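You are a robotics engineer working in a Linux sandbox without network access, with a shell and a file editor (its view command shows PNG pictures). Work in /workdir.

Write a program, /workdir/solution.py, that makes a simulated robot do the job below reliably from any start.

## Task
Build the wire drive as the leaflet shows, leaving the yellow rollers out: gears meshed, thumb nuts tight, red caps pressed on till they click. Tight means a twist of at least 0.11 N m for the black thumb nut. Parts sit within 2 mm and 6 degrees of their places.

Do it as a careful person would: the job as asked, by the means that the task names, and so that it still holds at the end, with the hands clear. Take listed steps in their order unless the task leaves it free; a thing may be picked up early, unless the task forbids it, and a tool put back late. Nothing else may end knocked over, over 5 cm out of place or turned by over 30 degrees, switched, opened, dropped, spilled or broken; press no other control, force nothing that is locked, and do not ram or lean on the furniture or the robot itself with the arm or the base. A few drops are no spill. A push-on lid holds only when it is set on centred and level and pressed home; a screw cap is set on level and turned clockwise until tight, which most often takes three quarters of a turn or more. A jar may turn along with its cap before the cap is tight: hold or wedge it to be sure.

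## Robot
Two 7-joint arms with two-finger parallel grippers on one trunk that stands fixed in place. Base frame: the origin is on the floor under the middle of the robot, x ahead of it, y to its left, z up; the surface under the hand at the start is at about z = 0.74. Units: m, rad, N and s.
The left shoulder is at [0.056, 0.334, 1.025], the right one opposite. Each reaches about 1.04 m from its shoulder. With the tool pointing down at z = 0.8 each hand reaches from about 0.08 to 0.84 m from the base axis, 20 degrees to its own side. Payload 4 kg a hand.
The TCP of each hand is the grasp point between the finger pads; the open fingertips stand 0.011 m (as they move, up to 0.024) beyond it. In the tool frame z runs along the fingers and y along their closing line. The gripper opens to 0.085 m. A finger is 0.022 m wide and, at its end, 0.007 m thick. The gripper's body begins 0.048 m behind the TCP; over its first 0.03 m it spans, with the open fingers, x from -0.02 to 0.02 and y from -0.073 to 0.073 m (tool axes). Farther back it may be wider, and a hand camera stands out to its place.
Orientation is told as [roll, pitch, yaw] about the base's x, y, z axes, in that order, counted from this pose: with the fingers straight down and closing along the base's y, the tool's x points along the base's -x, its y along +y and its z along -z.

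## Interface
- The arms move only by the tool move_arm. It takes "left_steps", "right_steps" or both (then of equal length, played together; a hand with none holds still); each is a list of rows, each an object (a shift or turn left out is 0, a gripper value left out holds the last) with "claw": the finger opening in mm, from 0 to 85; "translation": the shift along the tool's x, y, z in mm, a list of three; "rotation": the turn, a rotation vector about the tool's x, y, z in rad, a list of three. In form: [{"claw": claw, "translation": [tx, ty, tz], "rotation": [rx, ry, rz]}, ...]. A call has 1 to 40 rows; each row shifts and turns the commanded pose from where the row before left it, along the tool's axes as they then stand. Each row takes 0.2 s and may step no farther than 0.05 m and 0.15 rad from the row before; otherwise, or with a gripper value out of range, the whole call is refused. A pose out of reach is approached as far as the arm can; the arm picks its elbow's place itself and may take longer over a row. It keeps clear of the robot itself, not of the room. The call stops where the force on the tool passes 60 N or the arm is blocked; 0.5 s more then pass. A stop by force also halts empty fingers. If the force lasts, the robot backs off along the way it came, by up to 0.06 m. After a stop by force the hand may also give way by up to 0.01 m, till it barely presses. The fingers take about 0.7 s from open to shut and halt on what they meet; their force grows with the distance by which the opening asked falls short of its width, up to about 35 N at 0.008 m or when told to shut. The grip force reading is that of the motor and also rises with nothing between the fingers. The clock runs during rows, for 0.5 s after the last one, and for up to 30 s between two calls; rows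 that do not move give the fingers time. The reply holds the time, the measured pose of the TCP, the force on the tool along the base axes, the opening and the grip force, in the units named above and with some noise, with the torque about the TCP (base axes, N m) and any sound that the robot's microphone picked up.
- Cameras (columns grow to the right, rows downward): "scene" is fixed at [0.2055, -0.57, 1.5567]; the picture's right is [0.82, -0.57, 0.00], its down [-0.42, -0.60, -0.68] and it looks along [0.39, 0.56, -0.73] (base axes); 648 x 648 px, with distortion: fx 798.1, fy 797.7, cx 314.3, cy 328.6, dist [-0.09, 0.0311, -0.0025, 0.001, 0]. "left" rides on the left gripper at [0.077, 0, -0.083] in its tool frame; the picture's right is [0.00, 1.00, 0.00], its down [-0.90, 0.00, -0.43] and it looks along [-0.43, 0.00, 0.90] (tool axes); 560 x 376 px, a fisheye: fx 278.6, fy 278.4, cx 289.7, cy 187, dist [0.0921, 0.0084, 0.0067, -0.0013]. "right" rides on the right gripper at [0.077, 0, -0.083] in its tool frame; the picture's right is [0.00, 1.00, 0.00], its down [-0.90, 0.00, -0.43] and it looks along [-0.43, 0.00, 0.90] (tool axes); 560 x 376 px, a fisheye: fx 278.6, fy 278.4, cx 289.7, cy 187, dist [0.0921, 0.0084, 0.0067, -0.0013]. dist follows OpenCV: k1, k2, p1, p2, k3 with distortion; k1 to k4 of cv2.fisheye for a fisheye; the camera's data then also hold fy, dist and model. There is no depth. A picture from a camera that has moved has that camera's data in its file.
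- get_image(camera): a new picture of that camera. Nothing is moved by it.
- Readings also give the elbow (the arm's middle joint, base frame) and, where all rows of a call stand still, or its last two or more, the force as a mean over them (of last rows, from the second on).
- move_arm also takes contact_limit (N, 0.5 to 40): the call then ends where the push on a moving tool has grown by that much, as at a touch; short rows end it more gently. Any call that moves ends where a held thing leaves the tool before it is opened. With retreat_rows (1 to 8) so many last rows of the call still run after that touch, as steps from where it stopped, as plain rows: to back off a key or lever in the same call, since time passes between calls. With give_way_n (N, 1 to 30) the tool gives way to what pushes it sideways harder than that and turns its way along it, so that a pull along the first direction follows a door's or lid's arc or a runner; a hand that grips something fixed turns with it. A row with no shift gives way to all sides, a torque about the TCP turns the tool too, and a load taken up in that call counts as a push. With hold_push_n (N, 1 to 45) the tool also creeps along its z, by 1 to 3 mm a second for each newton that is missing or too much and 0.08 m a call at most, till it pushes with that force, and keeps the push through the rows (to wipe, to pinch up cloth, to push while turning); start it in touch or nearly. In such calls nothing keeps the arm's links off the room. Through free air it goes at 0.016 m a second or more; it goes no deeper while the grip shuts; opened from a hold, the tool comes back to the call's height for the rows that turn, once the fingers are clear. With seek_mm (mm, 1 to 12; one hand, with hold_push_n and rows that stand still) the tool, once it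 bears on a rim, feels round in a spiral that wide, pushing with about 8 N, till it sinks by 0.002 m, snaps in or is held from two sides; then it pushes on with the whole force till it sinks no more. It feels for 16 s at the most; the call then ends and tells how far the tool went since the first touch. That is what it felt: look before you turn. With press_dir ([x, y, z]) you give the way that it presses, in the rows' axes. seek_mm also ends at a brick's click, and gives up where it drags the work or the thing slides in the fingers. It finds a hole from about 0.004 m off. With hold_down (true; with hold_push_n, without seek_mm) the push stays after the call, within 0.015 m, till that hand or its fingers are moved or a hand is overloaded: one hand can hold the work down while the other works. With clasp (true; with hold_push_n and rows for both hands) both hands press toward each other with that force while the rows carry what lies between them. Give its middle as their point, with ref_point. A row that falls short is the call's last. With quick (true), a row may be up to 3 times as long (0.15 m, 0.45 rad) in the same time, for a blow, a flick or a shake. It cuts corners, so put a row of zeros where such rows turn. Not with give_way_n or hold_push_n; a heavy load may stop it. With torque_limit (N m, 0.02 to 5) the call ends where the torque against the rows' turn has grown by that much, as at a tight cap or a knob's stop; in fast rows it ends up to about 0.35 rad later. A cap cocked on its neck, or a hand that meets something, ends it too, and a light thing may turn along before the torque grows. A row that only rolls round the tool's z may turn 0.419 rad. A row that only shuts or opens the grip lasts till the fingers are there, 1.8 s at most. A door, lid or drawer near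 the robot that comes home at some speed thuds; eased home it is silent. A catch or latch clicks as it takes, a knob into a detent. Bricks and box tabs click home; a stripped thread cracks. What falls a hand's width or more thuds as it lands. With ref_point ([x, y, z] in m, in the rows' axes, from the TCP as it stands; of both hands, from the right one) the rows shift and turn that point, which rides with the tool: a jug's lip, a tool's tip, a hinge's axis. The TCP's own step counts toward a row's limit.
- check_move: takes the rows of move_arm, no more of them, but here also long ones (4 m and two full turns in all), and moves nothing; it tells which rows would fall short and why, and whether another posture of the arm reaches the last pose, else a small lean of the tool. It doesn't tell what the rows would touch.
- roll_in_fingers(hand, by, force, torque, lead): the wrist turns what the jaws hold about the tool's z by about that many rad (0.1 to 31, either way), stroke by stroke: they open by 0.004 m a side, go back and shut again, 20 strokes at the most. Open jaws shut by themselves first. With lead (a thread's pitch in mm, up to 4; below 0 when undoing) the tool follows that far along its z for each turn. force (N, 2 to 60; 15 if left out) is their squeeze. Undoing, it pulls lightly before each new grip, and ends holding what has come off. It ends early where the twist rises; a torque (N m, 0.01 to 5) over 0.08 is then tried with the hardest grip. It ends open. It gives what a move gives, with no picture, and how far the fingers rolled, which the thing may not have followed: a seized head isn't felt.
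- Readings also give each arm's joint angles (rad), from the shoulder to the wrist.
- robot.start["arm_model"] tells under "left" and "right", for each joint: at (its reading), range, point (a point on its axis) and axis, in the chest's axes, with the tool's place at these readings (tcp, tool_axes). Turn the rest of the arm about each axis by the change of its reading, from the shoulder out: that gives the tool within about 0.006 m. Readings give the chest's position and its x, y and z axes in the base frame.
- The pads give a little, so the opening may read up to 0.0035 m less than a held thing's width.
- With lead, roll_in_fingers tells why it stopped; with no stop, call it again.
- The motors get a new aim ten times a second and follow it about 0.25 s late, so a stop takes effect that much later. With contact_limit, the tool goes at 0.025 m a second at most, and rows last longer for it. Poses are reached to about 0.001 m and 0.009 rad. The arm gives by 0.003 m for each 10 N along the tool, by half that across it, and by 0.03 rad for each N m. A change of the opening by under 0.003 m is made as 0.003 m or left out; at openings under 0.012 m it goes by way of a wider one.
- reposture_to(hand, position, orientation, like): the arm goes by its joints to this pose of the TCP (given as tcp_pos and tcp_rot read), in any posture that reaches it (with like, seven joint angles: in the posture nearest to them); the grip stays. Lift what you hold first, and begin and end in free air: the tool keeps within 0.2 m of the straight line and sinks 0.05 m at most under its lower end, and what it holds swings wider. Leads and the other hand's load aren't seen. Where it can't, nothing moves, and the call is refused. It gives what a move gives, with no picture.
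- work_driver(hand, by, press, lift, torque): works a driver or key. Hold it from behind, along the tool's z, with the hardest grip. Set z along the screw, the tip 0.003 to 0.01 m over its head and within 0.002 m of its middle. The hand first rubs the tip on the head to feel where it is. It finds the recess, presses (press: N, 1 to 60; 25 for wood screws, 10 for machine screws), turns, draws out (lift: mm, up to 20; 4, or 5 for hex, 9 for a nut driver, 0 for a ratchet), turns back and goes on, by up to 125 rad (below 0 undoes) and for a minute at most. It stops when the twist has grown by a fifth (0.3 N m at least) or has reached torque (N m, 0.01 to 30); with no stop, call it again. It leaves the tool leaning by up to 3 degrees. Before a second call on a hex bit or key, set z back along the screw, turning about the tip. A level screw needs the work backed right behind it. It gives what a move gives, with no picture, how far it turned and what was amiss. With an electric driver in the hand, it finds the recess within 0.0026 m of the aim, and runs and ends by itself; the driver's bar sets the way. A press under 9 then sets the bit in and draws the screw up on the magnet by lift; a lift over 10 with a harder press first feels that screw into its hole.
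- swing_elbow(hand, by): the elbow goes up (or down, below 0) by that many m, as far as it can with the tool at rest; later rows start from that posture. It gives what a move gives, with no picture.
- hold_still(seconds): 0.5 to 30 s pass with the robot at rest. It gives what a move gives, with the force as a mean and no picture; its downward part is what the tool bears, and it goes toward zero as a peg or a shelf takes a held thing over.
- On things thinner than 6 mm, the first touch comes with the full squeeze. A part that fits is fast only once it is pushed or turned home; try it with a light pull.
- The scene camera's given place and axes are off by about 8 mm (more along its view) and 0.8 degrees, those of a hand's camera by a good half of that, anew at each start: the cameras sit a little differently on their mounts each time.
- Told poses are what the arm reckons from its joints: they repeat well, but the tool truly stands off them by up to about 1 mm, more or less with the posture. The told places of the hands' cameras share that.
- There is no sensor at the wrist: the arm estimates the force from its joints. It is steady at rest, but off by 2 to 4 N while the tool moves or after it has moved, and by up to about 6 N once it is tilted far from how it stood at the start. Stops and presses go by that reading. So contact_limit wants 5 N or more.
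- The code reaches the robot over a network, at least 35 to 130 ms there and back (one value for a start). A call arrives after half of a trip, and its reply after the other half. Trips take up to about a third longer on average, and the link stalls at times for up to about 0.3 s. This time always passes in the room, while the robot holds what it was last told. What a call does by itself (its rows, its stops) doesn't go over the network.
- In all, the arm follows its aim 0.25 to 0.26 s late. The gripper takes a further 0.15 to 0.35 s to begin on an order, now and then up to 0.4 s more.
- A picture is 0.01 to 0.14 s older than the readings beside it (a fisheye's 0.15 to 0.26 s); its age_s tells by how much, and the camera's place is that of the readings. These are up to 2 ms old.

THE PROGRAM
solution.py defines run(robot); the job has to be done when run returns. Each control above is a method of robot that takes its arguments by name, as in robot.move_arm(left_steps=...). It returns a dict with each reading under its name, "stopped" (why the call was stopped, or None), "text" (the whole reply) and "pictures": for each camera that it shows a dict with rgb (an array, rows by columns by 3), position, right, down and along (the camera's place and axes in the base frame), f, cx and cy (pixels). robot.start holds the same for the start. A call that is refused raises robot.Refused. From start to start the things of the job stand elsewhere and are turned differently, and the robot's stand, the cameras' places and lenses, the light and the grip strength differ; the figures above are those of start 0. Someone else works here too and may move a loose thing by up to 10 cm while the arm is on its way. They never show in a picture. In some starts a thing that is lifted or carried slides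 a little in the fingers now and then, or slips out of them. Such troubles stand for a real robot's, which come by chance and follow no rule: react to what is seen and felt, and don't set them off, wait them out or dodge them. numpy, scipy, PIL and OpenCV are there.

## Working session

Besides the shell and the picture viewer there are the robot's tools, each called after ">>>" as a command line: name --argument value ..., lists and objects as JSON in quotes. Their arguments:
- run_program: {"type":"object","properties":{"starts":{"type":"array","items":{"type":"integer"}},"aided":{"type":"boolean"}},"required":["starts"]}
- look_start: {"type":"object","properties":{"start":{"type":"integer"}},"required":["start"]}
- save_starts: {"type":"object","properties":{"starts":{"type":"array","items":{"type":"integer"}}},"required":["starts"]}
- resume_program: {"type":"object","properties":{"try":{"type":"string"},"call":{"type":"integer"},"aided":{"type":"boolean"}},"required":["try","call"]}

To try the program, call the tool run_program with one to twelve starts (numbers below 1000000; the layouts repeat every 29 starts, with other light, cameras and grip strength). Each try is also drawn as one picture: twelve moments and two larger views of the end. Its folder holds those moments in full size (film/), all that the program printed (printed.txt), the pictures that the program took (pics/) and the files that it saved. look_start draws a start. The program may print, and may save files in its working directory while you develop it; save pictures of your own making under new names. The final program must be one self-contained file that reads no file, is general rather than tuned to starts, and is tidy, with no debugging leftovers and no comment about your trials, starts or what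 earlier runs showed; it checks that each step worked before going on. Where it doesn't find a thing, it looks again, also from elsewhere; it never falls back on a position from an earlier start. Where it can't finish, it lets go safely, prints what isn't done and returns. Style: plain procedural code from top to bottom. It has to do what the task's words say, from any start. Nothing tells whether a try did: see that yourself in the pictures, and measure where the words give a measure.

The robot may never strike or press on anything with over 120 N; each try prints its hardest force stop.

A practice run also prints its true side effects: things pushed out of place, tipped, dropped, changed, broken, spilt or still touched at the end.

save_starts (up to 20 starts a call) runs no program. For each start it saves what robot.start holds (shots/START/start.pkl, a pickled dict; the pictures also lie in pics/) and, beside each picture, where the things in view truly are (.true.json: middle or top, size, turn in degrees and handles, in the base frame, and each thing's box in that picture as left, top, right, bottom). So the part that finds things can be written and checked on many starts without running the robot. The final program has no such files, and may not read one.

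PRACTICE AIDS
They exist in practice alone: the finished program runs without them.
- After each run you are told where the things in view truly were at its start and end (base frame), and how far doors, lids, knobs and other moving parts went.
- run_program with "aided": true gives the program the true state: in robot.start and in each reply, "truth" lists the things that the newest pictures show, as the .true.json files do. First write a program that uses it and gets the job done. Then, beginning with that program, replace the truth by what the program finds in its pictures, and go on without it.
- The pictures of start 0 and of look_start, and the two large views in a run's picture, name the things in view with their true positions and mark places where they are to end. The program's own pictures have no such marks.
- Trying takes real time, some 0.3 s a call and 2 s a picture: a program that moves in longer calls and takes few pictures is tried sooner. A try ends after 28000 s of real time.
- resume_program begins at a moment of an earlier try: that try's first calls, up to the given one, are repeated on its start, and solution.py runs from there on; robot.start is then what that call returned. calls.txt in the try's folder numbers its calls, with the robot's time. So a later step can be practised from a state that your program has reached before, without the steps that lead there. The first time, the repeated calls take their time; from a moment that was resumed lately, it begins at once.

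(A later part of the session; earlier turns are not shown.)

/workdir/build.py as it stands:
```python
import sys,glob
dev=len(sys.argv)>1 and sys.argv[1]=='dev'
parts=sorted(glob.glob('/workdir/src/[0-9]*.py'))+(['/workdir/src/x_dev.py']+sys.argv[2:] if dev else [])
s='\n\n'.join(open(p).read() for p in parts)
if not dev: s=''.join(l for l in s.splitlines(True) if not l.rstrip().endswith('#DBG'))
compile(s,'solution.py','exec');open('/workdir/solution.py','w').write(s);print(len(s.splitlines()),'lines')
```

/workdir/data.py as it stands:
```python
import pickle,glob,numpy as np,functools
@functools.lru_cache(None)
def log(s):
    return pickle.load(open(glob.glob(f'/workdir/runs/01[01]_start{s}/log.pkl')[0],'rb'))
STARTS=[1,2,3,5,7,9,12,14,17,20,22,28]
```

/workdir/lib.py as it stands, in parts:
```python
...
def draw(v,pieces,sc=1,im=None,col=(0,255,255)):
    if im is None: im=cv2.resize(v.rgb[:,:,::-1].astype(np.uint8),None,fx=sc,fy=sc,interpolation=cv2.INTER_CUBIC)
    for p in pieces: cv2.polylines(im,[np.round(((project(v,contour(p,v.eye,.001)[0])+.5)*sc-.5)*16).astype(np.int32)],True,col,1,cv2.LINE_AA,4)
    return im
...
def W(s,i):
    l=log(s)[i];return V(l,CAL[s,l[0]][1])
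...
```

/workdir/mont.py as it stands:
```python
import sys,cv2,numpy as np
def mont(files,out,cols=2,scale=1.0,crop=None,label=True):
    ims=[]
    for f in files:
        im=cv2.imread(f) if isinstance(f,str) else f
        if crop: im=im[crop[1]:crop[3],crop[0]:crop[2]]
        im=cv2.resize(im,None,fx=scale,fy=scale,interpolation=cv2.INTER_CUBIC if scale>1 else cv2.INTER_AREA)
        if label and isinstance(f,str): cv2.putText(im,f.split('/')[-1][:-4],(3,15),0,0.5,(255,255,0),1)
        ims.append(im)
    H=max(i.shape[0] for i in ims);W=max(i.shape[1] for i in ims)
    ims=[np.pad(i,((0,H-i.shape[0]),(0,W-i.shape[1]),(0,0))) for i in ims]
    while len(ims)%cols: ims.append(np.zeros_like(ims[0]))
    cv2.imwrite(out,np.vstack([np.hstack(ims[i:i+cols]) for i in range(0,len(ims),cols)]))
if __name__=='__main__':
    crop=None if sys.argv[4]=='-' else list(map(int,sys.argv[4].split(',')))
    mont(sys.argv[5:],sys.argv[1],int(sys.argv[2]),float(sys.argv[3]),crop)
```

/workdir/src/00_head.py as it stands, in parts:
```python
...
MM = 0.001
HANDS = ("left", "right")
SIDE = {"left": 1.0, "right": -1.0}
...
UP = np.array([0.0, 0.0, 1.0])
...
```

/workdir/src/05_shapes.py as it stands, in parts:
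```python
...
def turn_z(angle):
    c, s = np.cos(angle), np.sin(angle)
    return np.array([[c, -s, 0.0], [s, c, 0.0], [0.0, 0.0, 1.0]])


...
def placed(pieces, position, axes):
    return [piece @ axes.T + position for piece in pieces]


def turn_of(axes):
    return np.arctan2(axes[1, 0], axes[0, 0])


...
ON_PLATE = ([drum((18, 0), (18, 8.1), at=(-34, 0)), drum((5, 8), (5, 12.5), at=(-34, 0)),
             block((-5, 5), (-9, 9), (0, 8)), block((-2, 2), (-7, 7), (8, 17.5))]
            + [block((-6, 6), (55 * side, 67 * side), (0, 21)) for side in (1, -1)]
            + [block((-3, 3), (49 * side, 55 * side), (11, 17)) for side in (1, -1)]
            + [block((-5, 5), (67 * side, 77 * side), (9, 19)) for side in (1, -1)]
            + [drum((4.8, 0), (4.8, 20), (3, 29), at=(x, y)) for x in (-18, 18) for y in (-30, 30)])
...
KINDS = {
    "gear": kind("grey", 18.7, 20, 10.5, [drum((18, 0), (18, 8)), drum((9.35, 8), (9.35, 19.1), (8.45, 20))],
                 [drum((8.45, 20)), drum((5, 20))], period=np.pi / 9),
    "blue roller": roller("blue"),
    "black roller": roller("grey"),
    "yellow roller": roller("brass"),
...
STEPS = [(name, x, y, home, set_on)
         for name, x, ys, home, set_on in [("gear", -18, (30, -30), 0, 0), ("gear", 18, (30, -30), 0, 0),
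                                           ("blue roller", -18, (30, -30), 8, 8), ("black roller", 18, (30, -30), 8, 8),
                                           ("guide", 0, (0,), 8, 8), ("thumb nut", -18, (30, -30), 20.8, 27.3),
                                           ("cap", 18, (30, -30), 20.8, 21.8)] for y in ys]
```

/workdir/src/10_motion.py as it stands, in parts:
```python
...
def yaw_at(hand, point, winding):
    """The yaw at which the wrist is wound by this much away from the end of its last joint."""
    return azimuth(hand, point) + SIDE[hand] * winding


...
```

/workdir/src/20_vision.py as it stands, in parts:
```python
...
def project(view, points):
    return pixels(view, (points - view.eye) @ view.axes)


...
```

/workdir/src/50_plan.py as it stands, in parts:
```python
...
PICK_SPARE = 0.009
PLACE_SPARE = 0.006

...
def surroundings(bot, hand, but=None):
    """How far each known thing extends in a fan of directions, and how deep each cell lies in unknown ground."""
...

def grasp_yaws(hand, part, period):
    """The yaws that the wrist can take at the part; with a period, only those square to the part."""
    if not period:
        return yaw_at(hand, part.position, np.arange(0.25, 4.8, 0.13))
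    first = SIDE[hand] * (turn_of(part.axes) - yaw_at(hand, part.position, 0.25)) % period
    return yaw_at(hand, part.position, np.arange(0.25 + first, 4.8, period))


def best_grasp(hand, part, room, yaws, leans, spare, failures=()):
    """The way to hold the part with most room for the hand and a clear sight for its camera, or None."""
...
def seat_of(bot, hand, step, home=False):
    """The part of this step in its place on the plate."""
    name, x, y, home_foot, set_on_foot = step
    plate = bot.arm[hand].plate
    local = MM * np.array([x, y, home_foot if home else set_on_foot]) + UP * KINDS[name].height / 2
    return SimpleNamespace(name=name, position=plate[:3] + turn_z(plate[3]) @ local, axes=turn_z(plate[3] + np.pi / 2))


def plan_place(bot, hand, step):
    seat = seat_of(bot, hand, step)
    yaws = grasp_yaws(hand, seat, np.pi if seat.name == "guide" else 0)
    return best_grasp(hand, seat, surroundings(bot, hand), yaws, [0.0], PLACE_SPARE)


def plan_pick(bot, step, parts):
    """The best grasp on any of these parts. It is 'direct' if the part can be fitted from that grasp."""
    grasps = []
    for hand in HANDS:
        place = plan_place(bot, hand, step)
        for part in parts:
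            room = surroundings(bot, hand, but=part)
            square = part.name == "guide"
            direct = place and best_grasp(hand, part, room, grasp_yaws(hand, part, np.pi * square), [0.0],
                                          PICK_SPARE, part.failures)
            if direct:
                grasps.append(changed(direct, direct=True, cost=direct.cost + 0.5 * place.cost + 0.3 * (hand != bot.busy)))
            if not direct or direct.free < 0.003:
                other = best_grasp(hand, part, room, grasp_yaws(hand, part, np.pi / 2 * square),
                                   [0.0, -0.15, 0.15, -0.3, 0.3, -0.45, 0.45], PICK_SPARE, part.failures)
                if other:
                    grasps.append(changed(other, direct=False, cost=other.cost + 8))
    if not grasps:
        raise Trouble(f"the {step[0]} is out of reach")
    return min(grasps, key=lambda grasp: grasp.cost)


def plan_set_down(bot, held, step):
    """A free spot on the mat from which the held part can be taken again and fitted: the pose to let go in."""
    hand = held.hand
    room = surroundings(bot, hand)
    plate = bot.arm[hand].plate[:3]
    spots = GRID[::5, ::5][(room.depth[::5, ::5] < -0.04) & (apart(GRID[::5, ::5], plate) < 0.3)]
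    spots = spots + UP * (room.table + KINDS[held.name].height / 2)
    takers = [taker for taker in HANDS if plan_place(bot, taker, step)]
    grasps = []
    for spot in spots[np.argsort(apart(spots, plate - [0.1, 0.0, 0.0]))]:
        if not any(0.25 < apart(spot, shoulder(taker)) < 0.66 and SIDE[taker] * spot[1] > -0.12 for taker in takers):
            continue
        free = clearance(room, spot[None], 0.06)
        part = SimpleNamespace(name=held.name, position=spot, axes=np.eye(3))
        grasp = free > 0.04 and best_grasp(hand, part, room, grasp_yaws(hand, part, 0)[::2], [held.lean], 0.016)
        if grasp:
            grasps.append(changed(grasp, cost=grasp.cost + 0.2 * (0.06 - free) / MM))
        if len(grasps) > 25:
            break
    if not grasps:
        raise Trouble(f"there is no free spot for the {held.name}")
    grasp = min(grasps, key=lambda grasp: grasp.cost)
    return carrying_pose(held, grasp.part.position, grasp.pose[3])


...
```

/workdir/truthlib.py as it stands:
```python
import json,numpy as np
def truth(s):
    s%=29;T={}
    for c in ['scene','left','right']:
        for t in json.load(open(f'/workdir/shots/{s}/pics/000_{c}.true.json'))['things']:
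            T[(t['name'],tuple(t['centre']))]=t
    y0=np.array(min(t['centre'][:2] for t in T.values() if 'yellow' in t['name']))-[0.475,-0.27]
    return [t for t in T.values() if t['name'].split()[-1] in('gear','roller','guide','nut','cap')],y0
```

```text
START 12 3.7 pinion -0.1 [('gear', np.float64(3.1)), ('guide', np.float64(0.4)), ('gear', np.float64(4.8)), ('blue ro', np.float64(0.5)), ('yellow ', np.float64(3.9)), ('gear', np.float64(1.0)), ('black r', np.float64(1.6))] 15
   gear l [0.44 0.24 0.77 0.79 0.  ] True free 6.0 cost 1.9 place yaw 27 free 5.4 cost 3.2 None 1.0
   gear r [ 0.45 -0.01  0.77 -0.33  0.  ] True free 6.0 cost 1.9 place yaw -29 free 5.4 cost 3.1 None 0.8
   gear r [ 0.48 -0.09  0.77 -0.38  0.  ] True free 6.0 cost 2.1 place yaw -26 free 5.6 cost 3.6 None 0.6
   gear l [0.6  0.09 0.77 4.13 0.  ] True free 6.0 cost 2.9 place yaw 24 free 5.6 cost 3.8 None 0.4
   blue roller l [ 0.55 -0.11  0.77  1.46  0.  ] True free 6.0 cost 4.8 place yaw 5 free 2.2 cost 6.4 None 0.5
   blue roller r [ 0.79 -0.24  0.77 -0.13 -0.15] False free 6.0 cost 9.8 place yaw -185 free 2.5 cost 6.4 [ 0.44 -0.02  0.75 -0.35 -0.15] 0.9
   black roller r [ 0.42 -0.16  0.77 -0.59  0.  ] True free 6.0 cost 3.7 place yaw -3 free 2.4 cost 6.8 None 0.5
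   black roller r [ 0.75 -0.06  0.77  0.12 -0.15] False free 6.0 cost 9.8 place yaw 7 free 1.6 cost 9.0 [ 0.44 -0.02  0.75 -0.35 -0.15] 0.9
   guide l [0.63 0.32 0.78 0.52 0.  ] True free 6.0 cost 0.7 place yaw 90 free 6.0 cost 0.6 None 0.2
   thumb nut l [0.55 0.17 0.78 0.71 0.  ] True free 6.0 cost 0.4 place yaw 27 free 6.0 cost 0.1 None 0.3
   thumb nut l [0.61 0.21 0.78 0.81 0.  ] True free 6.0 cost 0.6 place yaw 22 free 6.0 cost 0.5 None 0.2
   cap l [0.46 0.06 0.77 0.44 0.  ] True free 6.0 cost 0.8 place yaw 29 free 6.0 cost 0.9 None 0.4
   cap r [ 0.68 -0.06  0.77 -0.49  0.  ] True free 6.0 cost 1.7 place yaw -30 free 6.0 cost 0.8 None 0.3
START 1 3.1 pinion 0.1 [('guide', np.float64(0.0)), ('thumb n', np.float64(0.5)), ('black r', np.float64(1.1)), ('gear', np.float64(2.5)), ('yellow ', np.float64(4.2))] 16
   blue roller l [ 0.74  0.08  0.77 -0.1  -0.15] False free 6.0 cost 9.7 place yaw -7 free 1.8 cost 7.6 [ 0.44  0.02  0.75  0.35 -0.15] 1.0
   cap r [ 0.73 -0.1   0.77  0.08 -0.15] False free 6.0 cost 9.6 place yaw -23 free 6.0 cost 1.5 [ 0.42  0.02  0.75 -0.26 -0.15] 0.8
START 2 3.3 pinion 0.2 [('gear', np.float64(0.4)), ('thumb n', np.float64(0.0)), ('gear', np.float64(1.6)), ('gear', np.float64(3.3)), ('thumb n', np.float64(0.4)), ('yellow ', np.float64(2.8)), ('black r', np.float64(1.6))] 16
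   blue roller r [ 0.75 -0.24  0.77 -0.12 -0.15] False free 6.0 cost 9.5 place yaw -185 free 2.5 cost 6.4 [ 0.4  -0.02  0.75 -0.29 -0.15] 0.8
   guide l [0.74 0.11 0.78 2.87 0.15] False free 6.0 cost 9.8 place yaw 90 free 6.0 cost 0.6 [0.4  0.04 0.75 0.32 0.15] 0.6
   cap r [ 0.7  -0.    0.77 -2.9   0.15] False free 6.0 cost 9.9 place yaw -30 free 6.0 cost 0.8 [ 0.4  -0.04  0.75 -0.32  0.15] 0.9
START 3 2.6 pinion -0.2 [('guide', np.float64(0.3)), ('blue ro', np.float64(0.6)), ('gear', np.float64(2.9)), ('gear', np.float64(1.8)), ('black r', np.float64(1.7)), ('black r', np.float64(1.8)), ('black r', np.float64(0.5)), ('yellow ', np.float64(2.1))] 15
   thumb nut l [ 0.67  0.    0.78 -0.24 -0.15] False free 6.0 cost 9.4 place yaw 28 free 6.0 cost 0.0 [ 0.38  0.02  0.75  0.26 -0.15] 0.8
START 5 2.8 pinion -0.3 [('guide', np.float64(0.6)), ('black r', np.float64(0.4)), ('yellow ', np.float64(1.5)), ('gear', np.float64(4.7)), ('gear', np.float64(0.7)), ('black r', np.float64(2.9)), ('gear', np.float64(3.6)), ('yellow ', np.float64(2.9))] 15
   thumb nut l [ 0.72  0.11  0.78 -0.07 -0.15] False free 6.0 cost 9.5 place yaw 26 free 6.0 cost 0.1 [ 0.44  0.02  0.75  0.35 -0.15] 0.7
   cap l [ 0.75  0.25  0.77  0.14 -0.15] False free 6.0 cost 9.4 place yaw 147 free 6.0 cost 1.0 [ 0.44  0.02  0.75  0.35 -0.15] 0.7
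START 7 3.0 pinion -0.3 [('gear', np.float64(2.6)), ('blue ro', np.float64(0.1)), ('black r', np.float64(2.0)), ('yellow ', np.float64(2.9))] 15
   cap r [ 0.8  -0.2   0.77 -0.08 -0.3 ] False free 6.0 cost 10.1 place yaw -30 free 6.0 cost 0.8 [ 0.44 -0.02  0.75 -0.35 -0.3 ] 0.8
START 9 3.1 pinion -0.1 [('thumb n', np.float64(0.6)), ('black r', np.float64(1.9)), ('gear', np.float64(3.8)), ('black r', np.float64(2.5)), ('yellow ', np.float64(4.5))] 15
   gear l [ 0.79  0.05  0.78 -0.11 -0.3 ] False free 6.0 cost 10.4 place yaw 27 free 5.6 cost 4.2 [ 0.4  -0.02  0.75  0.23 -0.3 ] 0.9
START 14 3.1 pinion 0.1 [('gear', np.float64(0.3)), ('gear', np.float64(3.1)), ('gear', np.float64(1.8)), ('black r', np.float64(2.6)), ('gear', np.float64(2.0)), ('black r', np.float64(2.1)), ('yellow ', np.float64(3.8))] 15
START 17 3.5 pinion -0.2 [('gear', np.float64(1.1)), ('black r', np.float64(1.8)), ('gear', np.float64(3.8)), ('thumb n', np.float64(0.4)), ('yellow ', np.float64(3.9)), ('gear', np.float64(2.9))] 15
   gear l [ 0.75  0.19  0.77  0.05 -0.15] False free 6.0 cost 9.5 place yaw 24 free 5.6 cost 3.8 [ 0.44  0.02  0.75  0.35 -0.15] 1.0
   blue roller l [ 0.73  0.01  0.77 -0.19 -0.3 ] False free 6.0 cost 10.1 place yaw -7 free 1.4 cost 10.2 [ 0.44  0.02  0.75  0.35 -0.3 ] 1.1
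   black roller r [ 0.73 -0.11  0.77  0.07 -0.15] False free 6.0 cost 9.5 place yaw 7 free 1.6 cost 8.9 [ 0.44 -0.02  0.75 -0.35 -0.15] 1.0
START 20 3.3 pinion -0.1 [('blue ro', np.float64(0.5)), ('gear', np.float64(0.2)), ('gear', np.float64(0.2)), ('gear', np.float64(2.7)), ('gear', np.float64(3.7)), ('yellow ', np.float64(4.9)), ('yellow ', np.float64(4.3)), ('guide', np.float64(0.5))] 15
   gear l [0.56 0.04 0.78 1.39 0.45] False free 6.0 cost 10.6 place yaw 18 free 5.6 cost 3.8 [ 0.32 -0.04  0.75  0.07  0.45] 1.6
START 22 3.8 pinion -0.1 [('thumb n', np.float64(0.0)), ('gear', np.float64(1.3)), ('gear', np.float64(3.8)), ('black r', np.float64(2.5)), ('yellow ', np.float64(5.2)), ('cap', np.float64(0.5))] 16
   gear l [ 0.75  0.33  0.77  0.25 -0.15] False free 6.0 cost 9.4 place yaw 38 free 5.6 cost 3.4 [ 0.48  0.14  0.75  0.61 -0.15] 0.9
   blue roller l [ 0.76  0.06  0.77 -0.12 -0.3 ] False free 6.0 cost 10.1 place yaw -8 free 1.3 cost 10.2 [ 0.48  0.14  0.75  0.61 -0.3 ] 0.9
   black roller r [ 0.7  -0.05  0.77 -0.62  0.  ] False free 6.0 cost 9.2 None [ 0.5   0.04  0.75 -0.33  0.  ] 0.7
   cap r [ 0.76 -0.01  0.77  0.18 -0.3 ] False free 6.0 cost 10.3 None [ 0.48  0.04  0.75 -0.31 -0.3 ] 1.2
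   cap l [0.6  0.24 0.77 1.76 0.3 ] False free 6.0 cost 10.4 place yaw 150 free 6.0 cost 1.0 [0.44 0.16 0.75 0.61 0.3 ] 1.2
START 28 3.0 pinion -0.2 [('thumb n', np.float64(0.3)), ('gear', np.float64(0.5)), ('thumb n', np.float64(0.5)), ('gear', np.float64(2.4)), ('yellow ', np.float64(4.5))] 15
   gear r [ 0.75 -0.08  0.78  0.1  -0.15] False free 6.0 cost 9.8 place yaw 16 free 5.4 cost 4.2 [ 0.48 -0.02  0.75 -0.39 -0.15] 0.9
   blue roller l [ 0.73  0.1   0.77  0.57 -0.15] False free 6.0 cost 9.7 place yaw 178 free 1.2 cost 11.5 [ 0.48  0.02  0.75  0.39 -0.15] 1.0
   black roller l [0.76 0.   0.77 2.54 0.3 ] False free 6.0 cost 10.5 place yaw 187 free 1.6 cost 9.8 [0.46 0.1  0.75 0.51 0.3 ] 1.0
   guide l [ 0.77  0.15  0.78  0.52 -0.3 ] False free 6.0 cost 10.1 place yaw 90 free 6.0 cost 0.7 [ 0.48  0.02  0.75  0.39 -0.3 ] 0.8
```

```bash
cd /workdir && cat > t_x.py <<'E'
from lib import *
s=12
bot=SimpleNamespace(arm={h:SimpleNamespace(plate=np.array([.525,0,.786,0])) for h in HANDS},table=.74,busy=None,parts=[],built=[],bare=np.ones(GRID.shape[:2],bool))
print(' '*24,np.arange(0,180,7.5).round().astype(int))
for st in STEPS:
    room=surroundings(bot,'left');seat=seat_of(bot,'left',st)
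    print('%-12s %4d %4d'%st[:3],np.array([best_grasp('left',seat,room,[y],[0],.005).free*1e3 for y in np.radians(np.arange(0,180,7.5))]).round(0).astype(int))
    bot.built.append(SimpleNamespace(name=st[0],position=MM*np.array([st[1],st[2],st[3]])+UP*KINDS[st[0]].height/2,axes=turn_z(np.pi/2)))
E
python3 t_x.py; python3 build.py dev
```

```text
                         [  0   8  15  22  30  38  45  52  60  68  75  82  90  98 105 112 120 128 135 142 150 158 165 172]
gear          -18   30 [3 4 5 5 5 5 5 5 4 5 5 5 5 5 3 1 2 3 4 5 4 3 2 1]
gear          -18  -30 [3 1 2 3 4 5 4 3 2 1 3 5 5 5 5 5 4 5 5 5 5 5 5 4]
gear           18   30 [3 1 2 3 4 5 4 3 2 1 3 5 5 5 4 2 2 3 5 5 5 5 5 4]
gear           18  -30 [3 4 5 5 5 5 5 3 2 2 4 5 5 5 3 1 2 3 4 5 4 3 2 1]
blue roller   -18   30 [ 0  1 -2  0  0  1  0 -1 -2 -4 -3 -3 -1 -3 -3 -4 -2 -2 -3 -2 -2 -3 -2 -3]
blue roller   -18  -30 [ 0 -3 -2 -3 -2 -2 -3 -2 -2 -4 -3 -3 -1 -3 -3 -4 -2 -1  0  1  0  0 -2  1]
black roller   18   30 [  1  -3  -2  -3  -2  -2  -3  -7 -10 -12 -11 -10 -10 -10 -11 -12 -10  -7  -3   0   0   0  -2   1]
black roller   18  -30 [  1   1  -2   0   0   0  -3  -7 -10 -12 -11 -10 -10 -10 -11 -12 -10  -7  -3  -2  -2  -3  -2  -3]
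guide           0    0 [6 6 6 6 6 6 6 6 6 6 6 6 6 6 6 6 6 6 6 6 6 6 6 6]
thumb nut     -18   30 [6 6 6 6 6 6 6 6 6 6 6 6 6 6 6 6 6 6 6 6 6 6 6 6]
thumb nut     -18  -30 [6 6 6 6 6 6 6 6 6 6 6 6 6 6 6 6 6 6 6 6 6 6 6 6]
cap            18   30 [ 1  4  6  6  6  6  3 -1 -3 -4 -3 -2 -1 -2 -3 -4 -3 -1  0  0  1  0  1 -1]
cap            18  -30 [ 1 -1  1  0  1  0  0 -1 -3 -4 -3 -2 -1 -2 -3 -4 -3 -1  3  6  6  6  6  4]
1214 lines
```

```bash
cd /workdir && cat > t_x.py <<'E'
from lib import *
A=np.arange(-30,61,4)
print(' '*24,A)
for grip in (3.5,5.5,6.5):
  for k in('blue roller','black roller'): KINDS[k].grip=grip*MM
  bot=SimpleNamespace(arm={h:SimpleNamespace(plate=np.array([.525,0,.786,0])) for h in HANDS},table=.74,busy=None,parts=[],built=[],bare=np.ones(GRID.shape[:2],bool))
  for st in STEPS:
    room=surroundings(bot,'left');seat=seat_of(bot,'left',st)
    if 'roller' in st[0] and st[1]*st[2]<0:
      for sp in (.0001,.004): print('%-12s %4.1f %4.1f'%(st[0],grip,sp*1e3),np.array([best_grasp('left',seat,room,[y],[0],sp).free*1e3 for y in np.radians(A)]).round(1))
    bot.built.append(SimpleNamespace(name=st[0],position=MM*np.array([st[1],st[2],st[3]])+UP*KINDS[st[0]].height/2,axes=turn_z(np.pi/2)))
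s=1;ims=[]
for i in (3,5,8):
    v=W(s,i);p=CAL[s,'left'][0];u=project(v,p[:3]).astype(int)
    im=draw(v,placed(ON_PLATE,p[:3],turn_z(p[3])),3);ims.append(im[max(0,3*(u[1]-80)):3*(u[1]+80),max(0,3*(u[0]-170)):3*(u[0]+170)])
mont(ims[:2],'v/a.png',1)
E
python3 t_x.py; grep -n "roller" runs/009_start0/solution.py | head -20
```

```text
                         [-30 -26 -22 -18 -14 -10  -6  -2   2   6  10  14  18  22  26  30  34  38  42  46  50  54  58]
blue roller   3.5  0.1 [-0.2 -1.1 -2.2 -2.5 -2.  -0.4 -0.7  0.1  1.9  2.2  0.6  0.3  0.7  1.   1.2  2.4  2.7  2.9  2.   1.   1.3  0.9 -0.5]
blue roller   3.5  4.0 [-1.9 -1.9 -2.8 -2.4 -2.1 -1.6 -2.  -0.   1.4  2.   0.3 -1.5 -0.5  0.   0.9  0.7  0.8  1.4  0.9  0.2 -0.2 -0.3 -1.2]
black roller  3.5  0.1 [-0.2 -1.1 -2.2 -2.5 -2.  -0.4 -0.7  0.1  1.9  2.2  0.6  0.3  0.7  1.   1.2  2.4  0.9 -0.5 -2.1 -3.8 -5.6 -7.3 -8.6]
black roller  3.5  4.0 [-1.9 -1.9 -2.8 -2.4 -2.1 -1.6 -2.  -0.   1.9  2.   0.3 -1.5 -0.5  0.   0.9  0.7  0.8 -0.5 -2.1 -3.8 -5.8 -7.6 -9.4]
blue roller   5.5  0.1 [-0.2 -1.1 -1.4 -1.7 -1.8 -0.4 -0.7  0.1  1.9  2.3  0.6  0.3  0.7  1.8  2.6  2.6  2.7  2.9  2.6  2.1  1.3  0.9 -0.2]
blue roller   5.5  4.0 [-1.9 -1.9 -2.8 -2.4 -2.1 -1.1 -1.8 -0.   1.9  2.1  0.3 -0.8 -0.5  0.   0.9  0.7  0.8  1.4  0.9  0.2 -0.2 -0.3 -0.9]
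black roller  5.5  0.1 [-0.2 -1.1 -1.4 -1.7 -1.8 -0.4 -0.7  0.1  1.9  2.3  0.6  0.3  0.7  1.8  2.6  2.4  0.9 -0.5 -2.1 -3.8 -5.6 -7.  -8.2]
black roller  5.5  4.0 [-1.9 -1.9 -2.8 -2.4 -2.1 -1.1 -1.8 -0.   1.9  2.1  0.3 -0.8 -0.5  0.   0.9  0.7  0.8 -0.5 -2.  -3.8 -5.7 -7.5 -9.2]
blue roller   6.5  0.1 [-0.2 -1.1 -1.4 -1.7 -1.8 -0.2  0.   0.1  1.9  2.3  0.6  0.5  0.7  1.8  2.6  2.6  2.7  2.9  2.6  2.1  1.3  0.9 -0.2]
blue roller   6.5  4.0 [-1.9 -1.9 -2.8 -2.4 -2.1 -1.  -1.8  0.   1.9  2.1  0.4 -0.8 -0.3  0.7  0.9  0.7  0.8  1.4  0.9  0.2  0.4  0.3 -0.9]
black roller  6.5  0.1 [-0.2 -1.1 -1.4 -1.7 -1.8 -0.2  0.   0.1  1.9  2.3  0.6  0.5  0.7  1.8  2.6  2.4  1.  -0.5 -2.1 -3.8 -5.5 -7.  -8.2]
black roller  6.5  4.0 [-1.9 -1.9 -2.8 -2.4 -2.1 -1.  -1.8  0.   1.9  2.1  0.4 -0.8 -0.3  0.7  0.9  0.7  0.8 -0.5 -2.  -3.8 -5.7 -7.5 -9.2]
```

View /workdir/v/a.png

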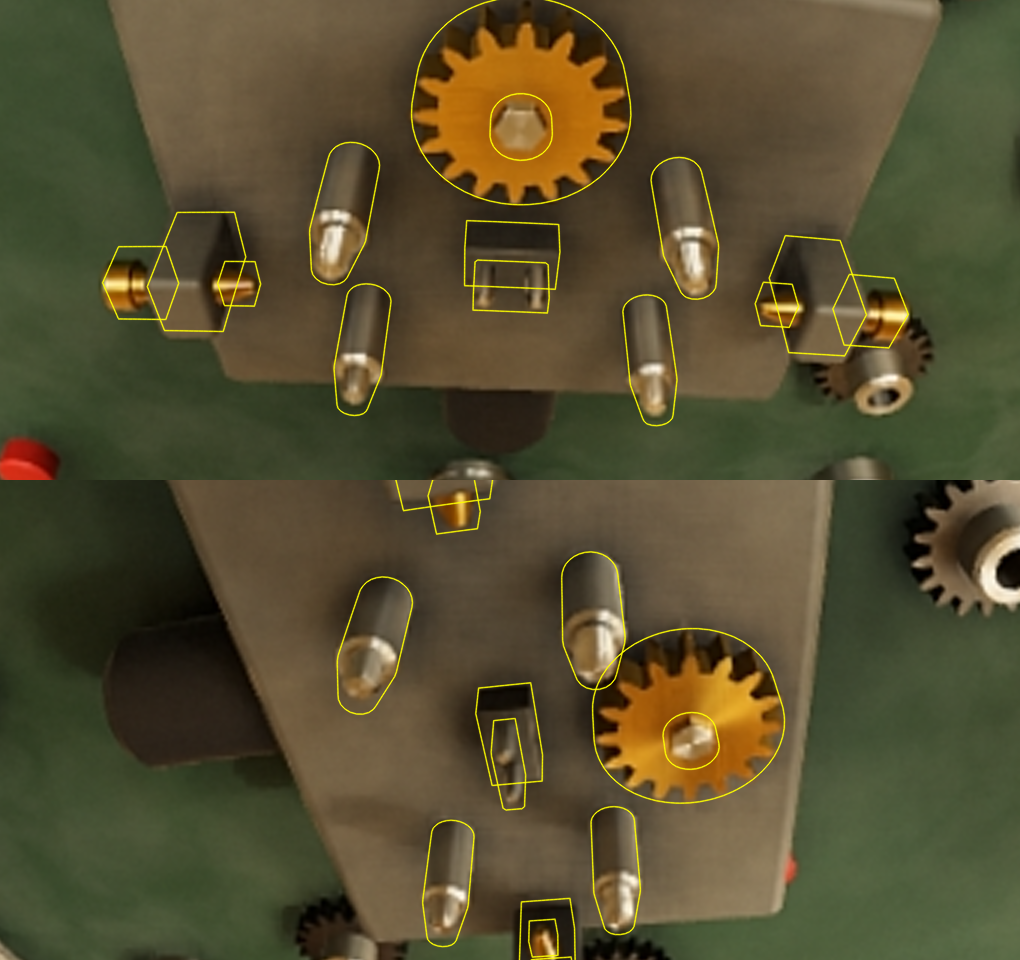

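```bash
cd /workdir && cat > sub.py <<'E'
def sub(f,a,b):
    f='/workdir/src/'+f;s=open(f).read();assert s.count(a)==1,(f,a,s.count(a));open(f,'w').write(s.replace(a,b))
E
python3 - <<'E'
from sub import sub
sub('50_plan.py','''def grasp_yaws(hand, part, period):
    """The yaws that the wrist can take at the part; with a period, only those square to the part."""
    if not period:
        return yaw_at(hand, part.position, np.arange(0.25, 4.8, 0.13))
    first = SIDE[hand] * (turn_of(part.axes) - yaw_at(hand, part.position, 0.25)) % period
    return yaw_at(hand, part.position, np.arange(0.25 + first, 4.8, period))
''','''def grasp_yaws(hand, part, step):
    """The yaws that the wrist can take at the part, in such steps from the part's own turn."""
    first = SIDE[hand] * (turn_of(part.axes) - yaw_at(hand, part.position, 0.25)) % step
    return yaw_at(hand, part.position, np.arange(0.25 + first, 4.8, step))
''')
sub('50_plan.py','np.pi if seat.name == "guide" else 0)','np.pi if seat.name == "guide" else np.pi / 90)')
sub('50_plan.py','''            square = part.name == "guide"
            direct = place and best_grasp(hand, part, room, grasp_yaws(hand, part, np.pi * square), [0.0],
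                                          PICK_SPARE, part.failures)
''','''            steps = (np.pi, np.pi / 2) if part.name == "guide" else (0.13, 0.13)
            direct = place and best_grasp(hand, part, room, grasp_yaws(hand, part, steps[0]), [0.0],
                                          PICK_SPARE, part.failures)
''')
sub('50_plan.py','grasp_yaws(hand, part, np.pi / 2 * square)','grasp_yaws(hand, part, steps[1])')
sub('50_plan.py','grasp_yaws(hand, part, 0)[::2]','grasp_yaws(hand, part, 0.26)')
sub('50_plan.py','PLACE_SPARE = 0.006','PLACE_SPARE = 0.005')
E
python3 build.py dev
```

```text
1212 lines
```

>>> run_program --starts '[0]' --aided true

```text
start 0: the program ran to its end; ended at 946 s after 331 calls; force stops 0; side effects: none; picture: runs/012_start0/film.png
truly, at the start (base frame, m): drive gear middle [0.686, 0.061, 0.75], turned -128.0 degrees; grooved blue roller middle [0.556, -0.17, 0.746], turned -15.0 degrees; drive gear middle [0.593, -0.091, 0.75], turned -74.0 degrees; grooved blue roller middle [0.622, -0.179, 0.746], turned 104.0 degrees; drive gear middle [0.578, 0.137, 0.75], turned 112.0 degrees; plain black roller middle [0.714, -0.274, 0.746], turned 148.0 degrees; drive gear middle [0.431, 0.276, 0.75], turned -129.0 degrees; plain black roller middle [0.368, -0.142, 0.746], turned 18.0 degrees; brass wire guide middle [0.648, 0.157, 0.754], turned -2.0 degrees; black thumb nut middle [0.643, 0.252, 0.753], turned 19.0 degrees; red axle cap middle [0.458, -0.132, 0.746], turned 65.0 degrees; black thumb nut middle [0.704, -0.02, 0.753], turned -7.0 degrees; red axle cap middle [0.422, -0.081, 0.746], turned -156.0 degrees; grooved yellow roller middle [0.475, -0.27, 0.746], turned -90.0 degrees;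 grooved yellow roller middle [0.543, -0.27, 0.746], turned -90.0 degrees
truly, at the end (base frame, m): drive gear middle [0.543, -0.04, 0.796], turned -143.0 degrees; grooved blue roller middle [0.506, -0.04, 0.8], turned -140.0 degrees; drive gear middle [0.543, 0.02, 0.796], turned 83.0 degrees; grooved blue roller middle [0.507, 0.021, 0.8], turned 152.0 degrees; drive gear middle [0.507, 0.02, 0.796], turned 127.0 degrees; plain black roller middle [0.543, -0.04, 0.8], turned -156.0 degrees; drive gear middle [0.507, -0.04, 0.796], turned 113.0 degrees; plain black roller middle [0.543, 0.02, 0.8], turned 37.0 degrees; brass wire guide middle [0.525, -0.01, 0.808], turned 91.0 degrees; black thumb nut middle [0.507, 0.02, 0.82], turned -8.0 degrees; red axle cap middle [0.543, -0.04, 0.813], turned 68.0 degrees; black thumb nut middle [0.507, -0.04, 0.82], turned -37.0 degrees; red axle cap middle [0.543, 0.02, 0.813], turned 82.0 degrees; silver nozzle middle [0.5, -0.58, 0.897], turned -90.0 degrees; burnt insulator middle [0.48, -0.47, 0.746], turned -90.0 degrees; grooved yellow roller middle [0.475, -0.27, 0.746], turned -90.0 degrees
The gear slipped out of the fingers.
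The blue roller slipped out of the fingers.
The wire drive is built.
real 717 s, clock 946, pictures 68
```

```bash
cd /workdir && grep -v "   view" runs/012_start0/dbg.txt | cut -c1-230 | head -170
```

```text
   5.1    call 3 move_arm {left joints allow a turn about the tool's z of: [1.396, -6.109]}
   7.9    call 5 move_arm {left joints allow a turn about the tool's z of: [0.873, -6.283]}
  10.2    call 7 move_arm {left joints allow a turn about the tool's z of: [0.698, -6.283]}
  13.0    call 9 move_arm {left joints allow a turn about the tool's z of: [0.873, -6.109]}
  14.6    call 11 move_arm {left joints allow a turn about the tool's z of: [1.571, -6.283]}
  16.6    call 13 move_arm {left joints allow a turn about the tool's z of: [1.745, -5.411]}
  19.5    call 15 move_arm {left joints allow a turn about the tool's z of: [2.269, -4.538]}
  21.7    call 17 move_arm {left joints allow a turn about the tool's z of: [2.967, -4.363]}
  24.0    call 19 move_arm {left joints allow a turn about the tool's z of: [4.014, -3.491]}
  26.7    call 21 move_arm {left joints allow a turn about the tool's z of: [4.538, -3.84]}
  28.6 cal left [524.429  -9.319 785.36    5.111] [-1.758 -3.411 -4.771 -5.464 -1.83   0.704] 0.844
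  28.6 pinion -0.144
  28.6    call 23 move_arm {left joints allow a turn about the tool's z of: [4.363, -3.665]}
  41.2    call 25 move_arm {right joints allow a turn about the tool's z of: [6.109, -1.396]}
  44.0    call 27 move_arm {right joints allow a turn about the tool's z of: [6.283, -0.873]}
  46.3    call 29 move_arm {right joints allow a turn about the tool's z of: [6.283, -0.873]}
  48.9    call 31 move_arm {right joints allow a turn about the tool's z of: [6.283, -0.873]}
  50.6    call 33 move_arm {right joints allow a turn about the tool's z of: [6.283, -1.571]}
  52.5    call 35 move_arm {right joints allow a turn about the tool's z of: [5.411, -1.745]}
  55.4    call 37 move_arm {right joints allow a turn about the tool's z of: [4.712, -2.443]}
  57.7    call 39 move_arm {right joints allow a turn about the tool's z of: [4.538, -3.142]}
  60.0    call 41 move_arm {right joints allow a turn about the tool's z of: [3.491, -4.014]}
  62.7    call 43 move_arm {right joints allow a turn about the tool's z of: [3.84, -4.538]}
  64.6 cal right [524.139  -9.212 785.987  -4.095] [  5.324   3.976 -10.726  -3.332  -6.327   0.962] 0.855
  64.6 pinion -0.044
  64.6 part black roller [ 0.714 -0.273  0.746] 0.776 {black roller: 0.701}
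  64.6 part black roller [ 0.367 -0.14   0.746] 0.831 {black roller: 1.810, thumb nut: 0.012, gear: 0.011}
  64.6 part blue roller [ 0.621 -0.178  0.746] 0.852 {blue roller: 2.755}
  64.6 part blue roller [ 0.556 -0.17   0.746] 0.925 {blue roller: 2.837}
  64.6 part cap [ 0.457 -0.133  0.746] 0.945 {cap: 4.419}
  64.6 part cap [ 0.42  -0.08   0.746] 1.035 {cap: 4.491}
  64.6 part gear [0.687 0.061 0.75 ] 1.046 {gear: 3.289, black roller: 0.150}
  64.6 part gear [0.578 0.14  0.75 ] 0.875 {gear: 4.801, thumb nut: 0.010}
  64.6 part gear [0.427 0.281 0.749] 0.708 {gear: 0.879, thumb nut: 0.015, black roller: 0.167}
  64.6 part gear [ 0.594 -0.089  0.75 ] 0.498 {gear: 0.545}
  64.6 part guide [0.647 0.158 0.754] 0.918 {guide: 3.798}
  64.6 part thumb nut [0.645 0.255 0.753] 0.729 {thumb nut: 1.445}
  64.6 part thumb nut [ 0.704 -0.02   0.753] 0.977 {thumb nut: 3.034}
  64.6 part yellow roller [ 0.542 -0.27   0.746] 0.783 {yellow roller: 8.187}
  64.6 part yellow roller [ 0.472 -0.27   0.746] 0.762 {yellow roller: 4.997}
  64.6 PICK gear left [0.578 0.14  0.775 0.65  0.   ] direct True free 6.000 cost 1.864
  64.6    call 45 move_arm {right joints allow a turn about the tool's z of: [3.491, -4.363]}
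  78.3    call 47 move_arm {left joints allow a turn about the tool's z of: [1.571, -5.934]}
  81.7    call 48 move_arm {left joints allow a turn about the tool's z of: [1.571, -5.934]}
  86.8 aim gear gear [577.024 137.395 749.36 ] [-0.88  -2.201 -0.628] yaw 0.217 fit 0.898 score 0.759 {gear: 5.542, thumb nut: 0.010}
  86.8    call 50 move_arm {left joints allow a turn about the tool's z of: [1.571, -5.934]}
  88.1    call 51 move_arm {left joints allow a turn about the tool's z of: [1.571, -5.934]}
  90.7 down err [-0.724  0.205  0.263]
  90.7    call 52 move_arm {left joints allow a turn about the tool's z of: [1.571, -5.934]}
  91.9 held 0.018 offset [-0.727  0.165 25.036] shift [-0.082  0.908 -0.001] twist -0.017 fit 0.690
  91.9    call 54 move_arm {left joints allow a turn about the tool's z of: [1.571, -5.934]}
  93.8 place ('gear', -18, 30, 0, 0) [0.506 0.02  0.82  0.93  0.   ] free 5.437 cost 3.127
  93.8    call 55 move_arm {left joints allow a turn about the tool's z of: [2.094, -5.411]}
  95.3    call 56 move_arm {left joints allow a turn about the tool's z of: [2.094, -5.411]}
  96.1    call 57 move_arm {left joints allow a turn about the tool's z of: [2.094, -5.411]}
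  98.0 entry err [-0.273 -0.208 -0.296] [-0.001, -0.002, 0.929]
  98.0    call 58 move_arm {left joints allow a turn about the tool's z of: [2.094, -5.411]}
 102.0 gap -0.096 [0.327 0.192] [-0.6, 0.6, 1.0]
 102.0    call 59 move_arm {left joints allow a turn about the tool's z of: [2.094, -5.411]}
 103.2    call 60 move_arm {left joints allow a turn about the tool's z of: [2.094, -5.411]}
 104.8    call 61 move_arm {left joints allow a turn about the tool's z of: [2.094, -5.411]}
 106.2 inspect ('gear', -18, 30, 0, 0) [-0.216 -0.04  -0.012] -0.001 0.786
 106.2 PICK gear left [0.427 0.281 0.774 0.91  0.   ] direct True free 6.000 cost 1.747
 106.2    call 63 move_arm {left joints allow a turn about the tool's z of: [2.094, -5.411]}
 107.9    call 64 move_arm {left joints allow a turn about the tool's z of: [2.269, -6.283]}
 110.1    call 65 move_arm {left joints allow a turn about the tool's z of: [2.094, -6.283]}
 114.5 aim gear gear [430.41  276.316 749.36 ] [ 3.048 -4.825  0.   ] yaw 0.199 fit 0.904 score 0.856 {gear: 1.707, thumb nut: 0.015, black roller: 0.167}
 114.5    call 67 move_arm {left joints allow a turn about the tool's z of: [2.094, -6.283]}
 115.9    call 68 move_arm {left joints allow a turn about the tool's z of: [2.094, -6.283]}
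 118.3 down err [-0.21  -0.716 -0.237]
 118.3    call 69 move_arm {left joints allow a turn about the tool's z of: [2.094, -6.283]}
 119.7 held 0.018 offset [-0.554  0.144 25.04 ] shift [0.058 0.427 0.001] twist -0.002 fit 0.725
 119.7    call 71 move_arm {left joints allow a turn about the tool's z of: [2.269, -6.283]}
 121.6 place ('gear', -18, -30, 0, 0) [ 0.506 -0.039  0.82  -0.103  0.   ] free 5.237 cost 3.481
 121.6    call 72 move_arm {stopped: stopped in row 5 (left hand): the held thing left the tool; the commanded pose is now the measured one, left joints allow a turn about the tool's z of: [1.745, -6.283], heard: thud, stopped in 
 125.8    call 74 move_arm {left joints allow a turn about the tool's z of: [1.745, -6.283]}
 127.5 PICK gear left [0.444 0.165 0.774 0.65  0.   ] direct True free 6.000 cost 1.749
 127.5    call 76 move_arm {left joints allow a turn about the tool's z of: [2.094, -6.283]}
 130.1    call 77 move_arm {left joints allow a turn about the tool's z of: [2.094, -6.283]}
 134.5 aim gear gear [444.204 165.202 749.36 ] [0.127 0.259 0.   ] yaw 0.190 fit 0.901 score 0.820 {gear: 1.196}
 134.5    call 79 move_arm {left joints allow a turn about the tool's z of: [2.094, -6.283]}
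 135.8    call 80 move_arm {left joints allow a turn about the tool's z of: [2.094, -6.283]}
 138.2 down err [-0.104  0.298 -0.037]
 138.2    call 81 move_arm {left joints allow a turn about the tool's z of: [2.094, -6.283]}
 139.3 held 0.019 offset [ 0.014  0.156 25.141] shift [-0.174  0.526  0.001] twist -0.002 fit 0.727
 139.3    call 83 move_arm {left joints allow a turn about the tool's z of: [2.094, -6.283]}
 141.2 place ('gear', -18, -30, 0, 0) [ 0.507 -0.04   0.821 -0.353  0.   ] free 5.237 cost 3.481
 141.2    call 84 move_arm {left joints allow a turn about the tool's z of: [0.698, -6.283]}
 143.7    call 85 move_arm {left joints allow a turn about the tool's z of: [0.873, -6.283]}
 144.5    call 86 move_arm {left joints allow a turn about the tool's z of: [0.873, -6.283]}
 146.5 entry err [ 0.459  0.461 -0.1  ] [0.002, -0.005, -0.351]
 146.5    call 87 move_arm {left joints allow a turn about the tool's z of: [0.873, -6.283]}
 150.7 gap -0.200 [-0.041 -0.639] [-1.7, -0.7, 2.3]
 150.7    call 88 move_arm {left joints allow a turn about the tool's z of: [0.873, -6.283]}
 151.7    call 89 move_arm {left joints allow a turn about the tool's z of: [0.873, -6.283]}
 153.2    call 90 move_arm {left joints allow a turn about the tool's z of: [0.873, -6.283]}
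 155.2 inspect ('gear', -18, -30, 0, 0) [-0.151 -0.344 -0.042] 0.003 0.817
 155.2 PICK gear right [ 0.594 -0.089  0.775 -3.12   0.   ] direct True free 5.964 cost 2.471
 155.2    call 92 move_arm {left joints allow a turn about the tool's z of: [0.698, -6.283]}
 156.9    call 93 move_arm {left joints allow a turn about the tool's z of: [0.698, -6.283]}
 161.6    call 95 move_arm {right joints allow a turn about the tool's z of: [3.142, -4.014]}
 165.6    call 96 move_arm {right joints allow a turn about the tool's z of: [3.316, -4.014]}
 169.9 aim gear gear [592.524 -89.727 749.987] [-1.585 -0.733  0.   ] yaw 0.102 fit 0.882 score 0.643 {gear: 0.728}
 169.9    call 98 move_arm {right joints allow a turn about the tool's z of: [3.316, -4.014]}
 171.3    call 99 move_arm {right joints allow a turn about the tool's z of: [3.316, -4.014]}
 173.7 down err [-0.424  0.227  0.435]
 173.7    call 100 move_arm {right joints allow a turn about the tool's z of: [3.316, -4.014]}
 175.1 held 0.018 offset [-0.322 -0.106 25.712] shift [-0.016 -0.179  0.   ] twist 0.012 fit 0.781
 175.1    call 102 move_arm {right joints allow a turn about the tool's z of: [3.142, -4.014]}
 177.0 place ('gear', 18, 30, 0, 0) [ 0.542  0.021  0.822 -0.388  0.   ] free 5.437 cost 3.307
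 177.0    call 103 move_arm {right joints allow a turn about the tool's z of: [5.76, -1.396]}
 182.1    call 104 move_arm {right joints allow a turn about the tool's z of: [5.76, -1.396]}
 182.9    call 105 move_arm {right joints allow a turn about the tool's z of: [5.76, -1.396]}
 184.9 entry err [-0.304 -0.634 -0.699] [-0.005, 0.001, -0.391]
 184.9    call 106 move_arm {right joints allow a turn about the tool's z of: [5.76, -1.396]}
 188.8 gap 0.001 [0.596 0.066] [-0.4, -1.2, 1.0]
 188.8    call 107 move_arm {right joints allow a turn about the tool's z of: [5.76, -1.396]}
 190.0    call 108 move_arm {right joints allow a turn about the tool's z of: [5.76, -1.396]}
 191.6    call 109 move_arm {right joints allow a turn about the tool's z of: [5.76, -1.396]}
 193.0 inspect ('gear', 18, 30, 0, 0) [ 0.103  0.03  -0.027] 0.007 0.861
 193.0 PICK gear left [0.686 0.063 0.775 0.65  0.   ] direct True free 6.000 cost 3.055
 193.0    call 111 move_arm {right joints allow a turn about the tool's z of: [5.76, -1.396]}
 194.6    call 112 move_arm {right joints allow a turn about the tool's z of: [5.585, -1.222]}
 199.2    call 114 move_arm {left joints allow a turn about the tool's z of: [1.222, -5.236]}
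 203.2    call 115 move_arm {left joints allow a turn about the tool's z of: [1.222, -5.411]}
 208.3 aim gear gear [685.092  61.261 749.36 ] [-0.862 -1.572 -0.628] yaw 0.210 fit 0.896 score 0.851 {gear: 5.782, black roller: 0.150}
 208.3    call 117 move_arm {left joints allow a turn about the tool's z of: [1.222, -5.411]}
 209.8    call 118 move_arm {left joints allow a turn about the tool's z of: [1.222, -5.411]}
 212.4 down err [-0.292  0.239 -0.437]
 212.4    call 119 move_arm {left joints allow a turn about the tool's z of: [1.222, -5.411]}
 213.6 held 0.019 offset [-0.343  0.153 24.439] shift [-0.158  0.569  0.001] twist -0.006 fit 0.715
 213.6    call 121 move_arm {left joints allow a turn about the tool's z of: [1.222, -5.236]}
 215.6 place ('gear', 18, -30, 0, 0) [ 0.542 -0.04   0.82   0.396  0.   ] free 5.437 cost 3.469
 215.6    call 122 move_arm {left joints allow a turn about the tool's z of: [1.396, -5.585]}
 217.3    call 123 move_arm {left joints allow a turn about the tool's z of: [1.396, -5.585]}
 218.1    call 124 move_arm {left joints allow a turn about the tool's z of: [1.396, -5.585]}
 220.1 entry err [-0.224 -0.4   -0.699] [0.002, 0.006, 0.395]
 220.1    call 125 move_arm {left joints allow a turn about the tool's z of: [1.396, -5.585]}
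 224.1 gap 0.001 [-0.024 -0.4  ] [-0.1, 0.1, 2.6]
 224.1    call 126 move_arm {left joints allow a turn about the tool's z of: [1.396, -5.585]}
 225.6    call 127 move_arm {left joints allow a turn about the tool's z of: [1.396, -5.585]}
 227.2    call 128 move_arm {left joints allow a turn about the tool's z of: [1.396, -5.585]}
 228.6 inspect ('gear', 18, -30, 0, 0) [ 0.108 -0.23  -0.37 ] 0.002 0.852
 228.6 PICK blue roller right [ 0.556 -0.17   0.766 -0.65   0.   ] direct True free 6.000 cost 3.548
 228.6    call 130 move_arm {left joints allow a turn about the tool's z of: [1.396, -5.585]}
 230.1    call 131 move_arm {left joints allow a turn about the tool's z of: [1.396, -5.411]}
 234.9    call 133 move_arm {right joints allow a turn about the tool's z of: [5.934, -1.571]}
 238.1    call 134 move_arm {right joints allow a turn about the tool's z of: [6.109, -1.571]}
 243.2 aim blue roller blue roller [ 555.815 -169.164  745.987] [-0.475  0.889  0.628] yaw -0.014 fit 0.878 score 0.790 {blue roller: 5.013}
 243.2    call 136 move_arm {right joints allow a turn about the tool's z of: [6.109, -1.571]}
 244.7    call 137 move_arm {right joints allow a turn about the tool's z of: [6.109, -1.745]}
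 247.5 down err [-0.015  1.164 -0.278]
 247.5    call 138 move_arm {right joints allow a turn about the tool's z of: [6.109, -1.745]}
 248.7 held 0.035 offset [-0.987 -0.034 21.413] shift [-0.216  1.032  0.003] twist -0.002 fit 0.839
 248.7    call 140 move_arm {right joints allow a turn about the tool's z of: [5.934, -1.571]}
 250.6 place ('blue roller', -18, 30, 8, 8) [0.505 0.021 0.821 0.066 0.   ] free 2.117 cost 6.486
 250.6    call 141 move_arm {stopped: stopped in row 4 (right hand): the held thing left the tool; the commanded pose is now the measured one, right joints allow a turn about the tool's z of: [6.109, -1.396], heard: thud, stopped 
 254.5    call 143 move_arm {right joints allow a turn about the tool's z of: [6.109, -1.396]}
 256.2 PICK blue roller right [ 0.621 -0.179  0.767 -0.78   0.   ] direct True free 6.000 cost 3.300
 256.2    call 145 move_arm {right joints allow a turn about the tool's z of: [5.76, -1.396]}
 258.6    call 146 move_arm {right joints allow a turn about the tool's z of: [5.76, -1.571]}
 263.0 aim blue roller blue roller [ 621.277 -178.043  745.987] [0.339 1.074 0.   ] yaw -0.022 fit 0.867 score 0.776 {blue roller: 5.392}
 263.0    call 148 move_arm {right joints allow a turn about the tool's z of: [5.76, -1.571]}
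 264.5    call 149 move_arm {right joints allow a turn about the tool's z of: [5.76, -1.571]}
 267.5 down err [ 0.523  0.143 -0.578]
 267.5    call 150 move_arm {right joints allow a turn about the tool's z of: [5.76, -1.571]}
 268.9 held 0.036 offset [ 0.335  0.04  20.311] shift [-0.221  0.508  0.002] twist -0.000 fit 0.820
 268.9    call 152 move_arm {right joints allow a turn about the tool's z of: [5.76, -1.571]}
 270.8 place ('blue roller', -18, 30, 8, 8) [0.507 0.021 0.82  0.066 0.   ] free 2.117 cost 6.486
 270.8    call 153 move_arm {right joints allow a turn about the tool's z of: [6.109, -1.047]}
```

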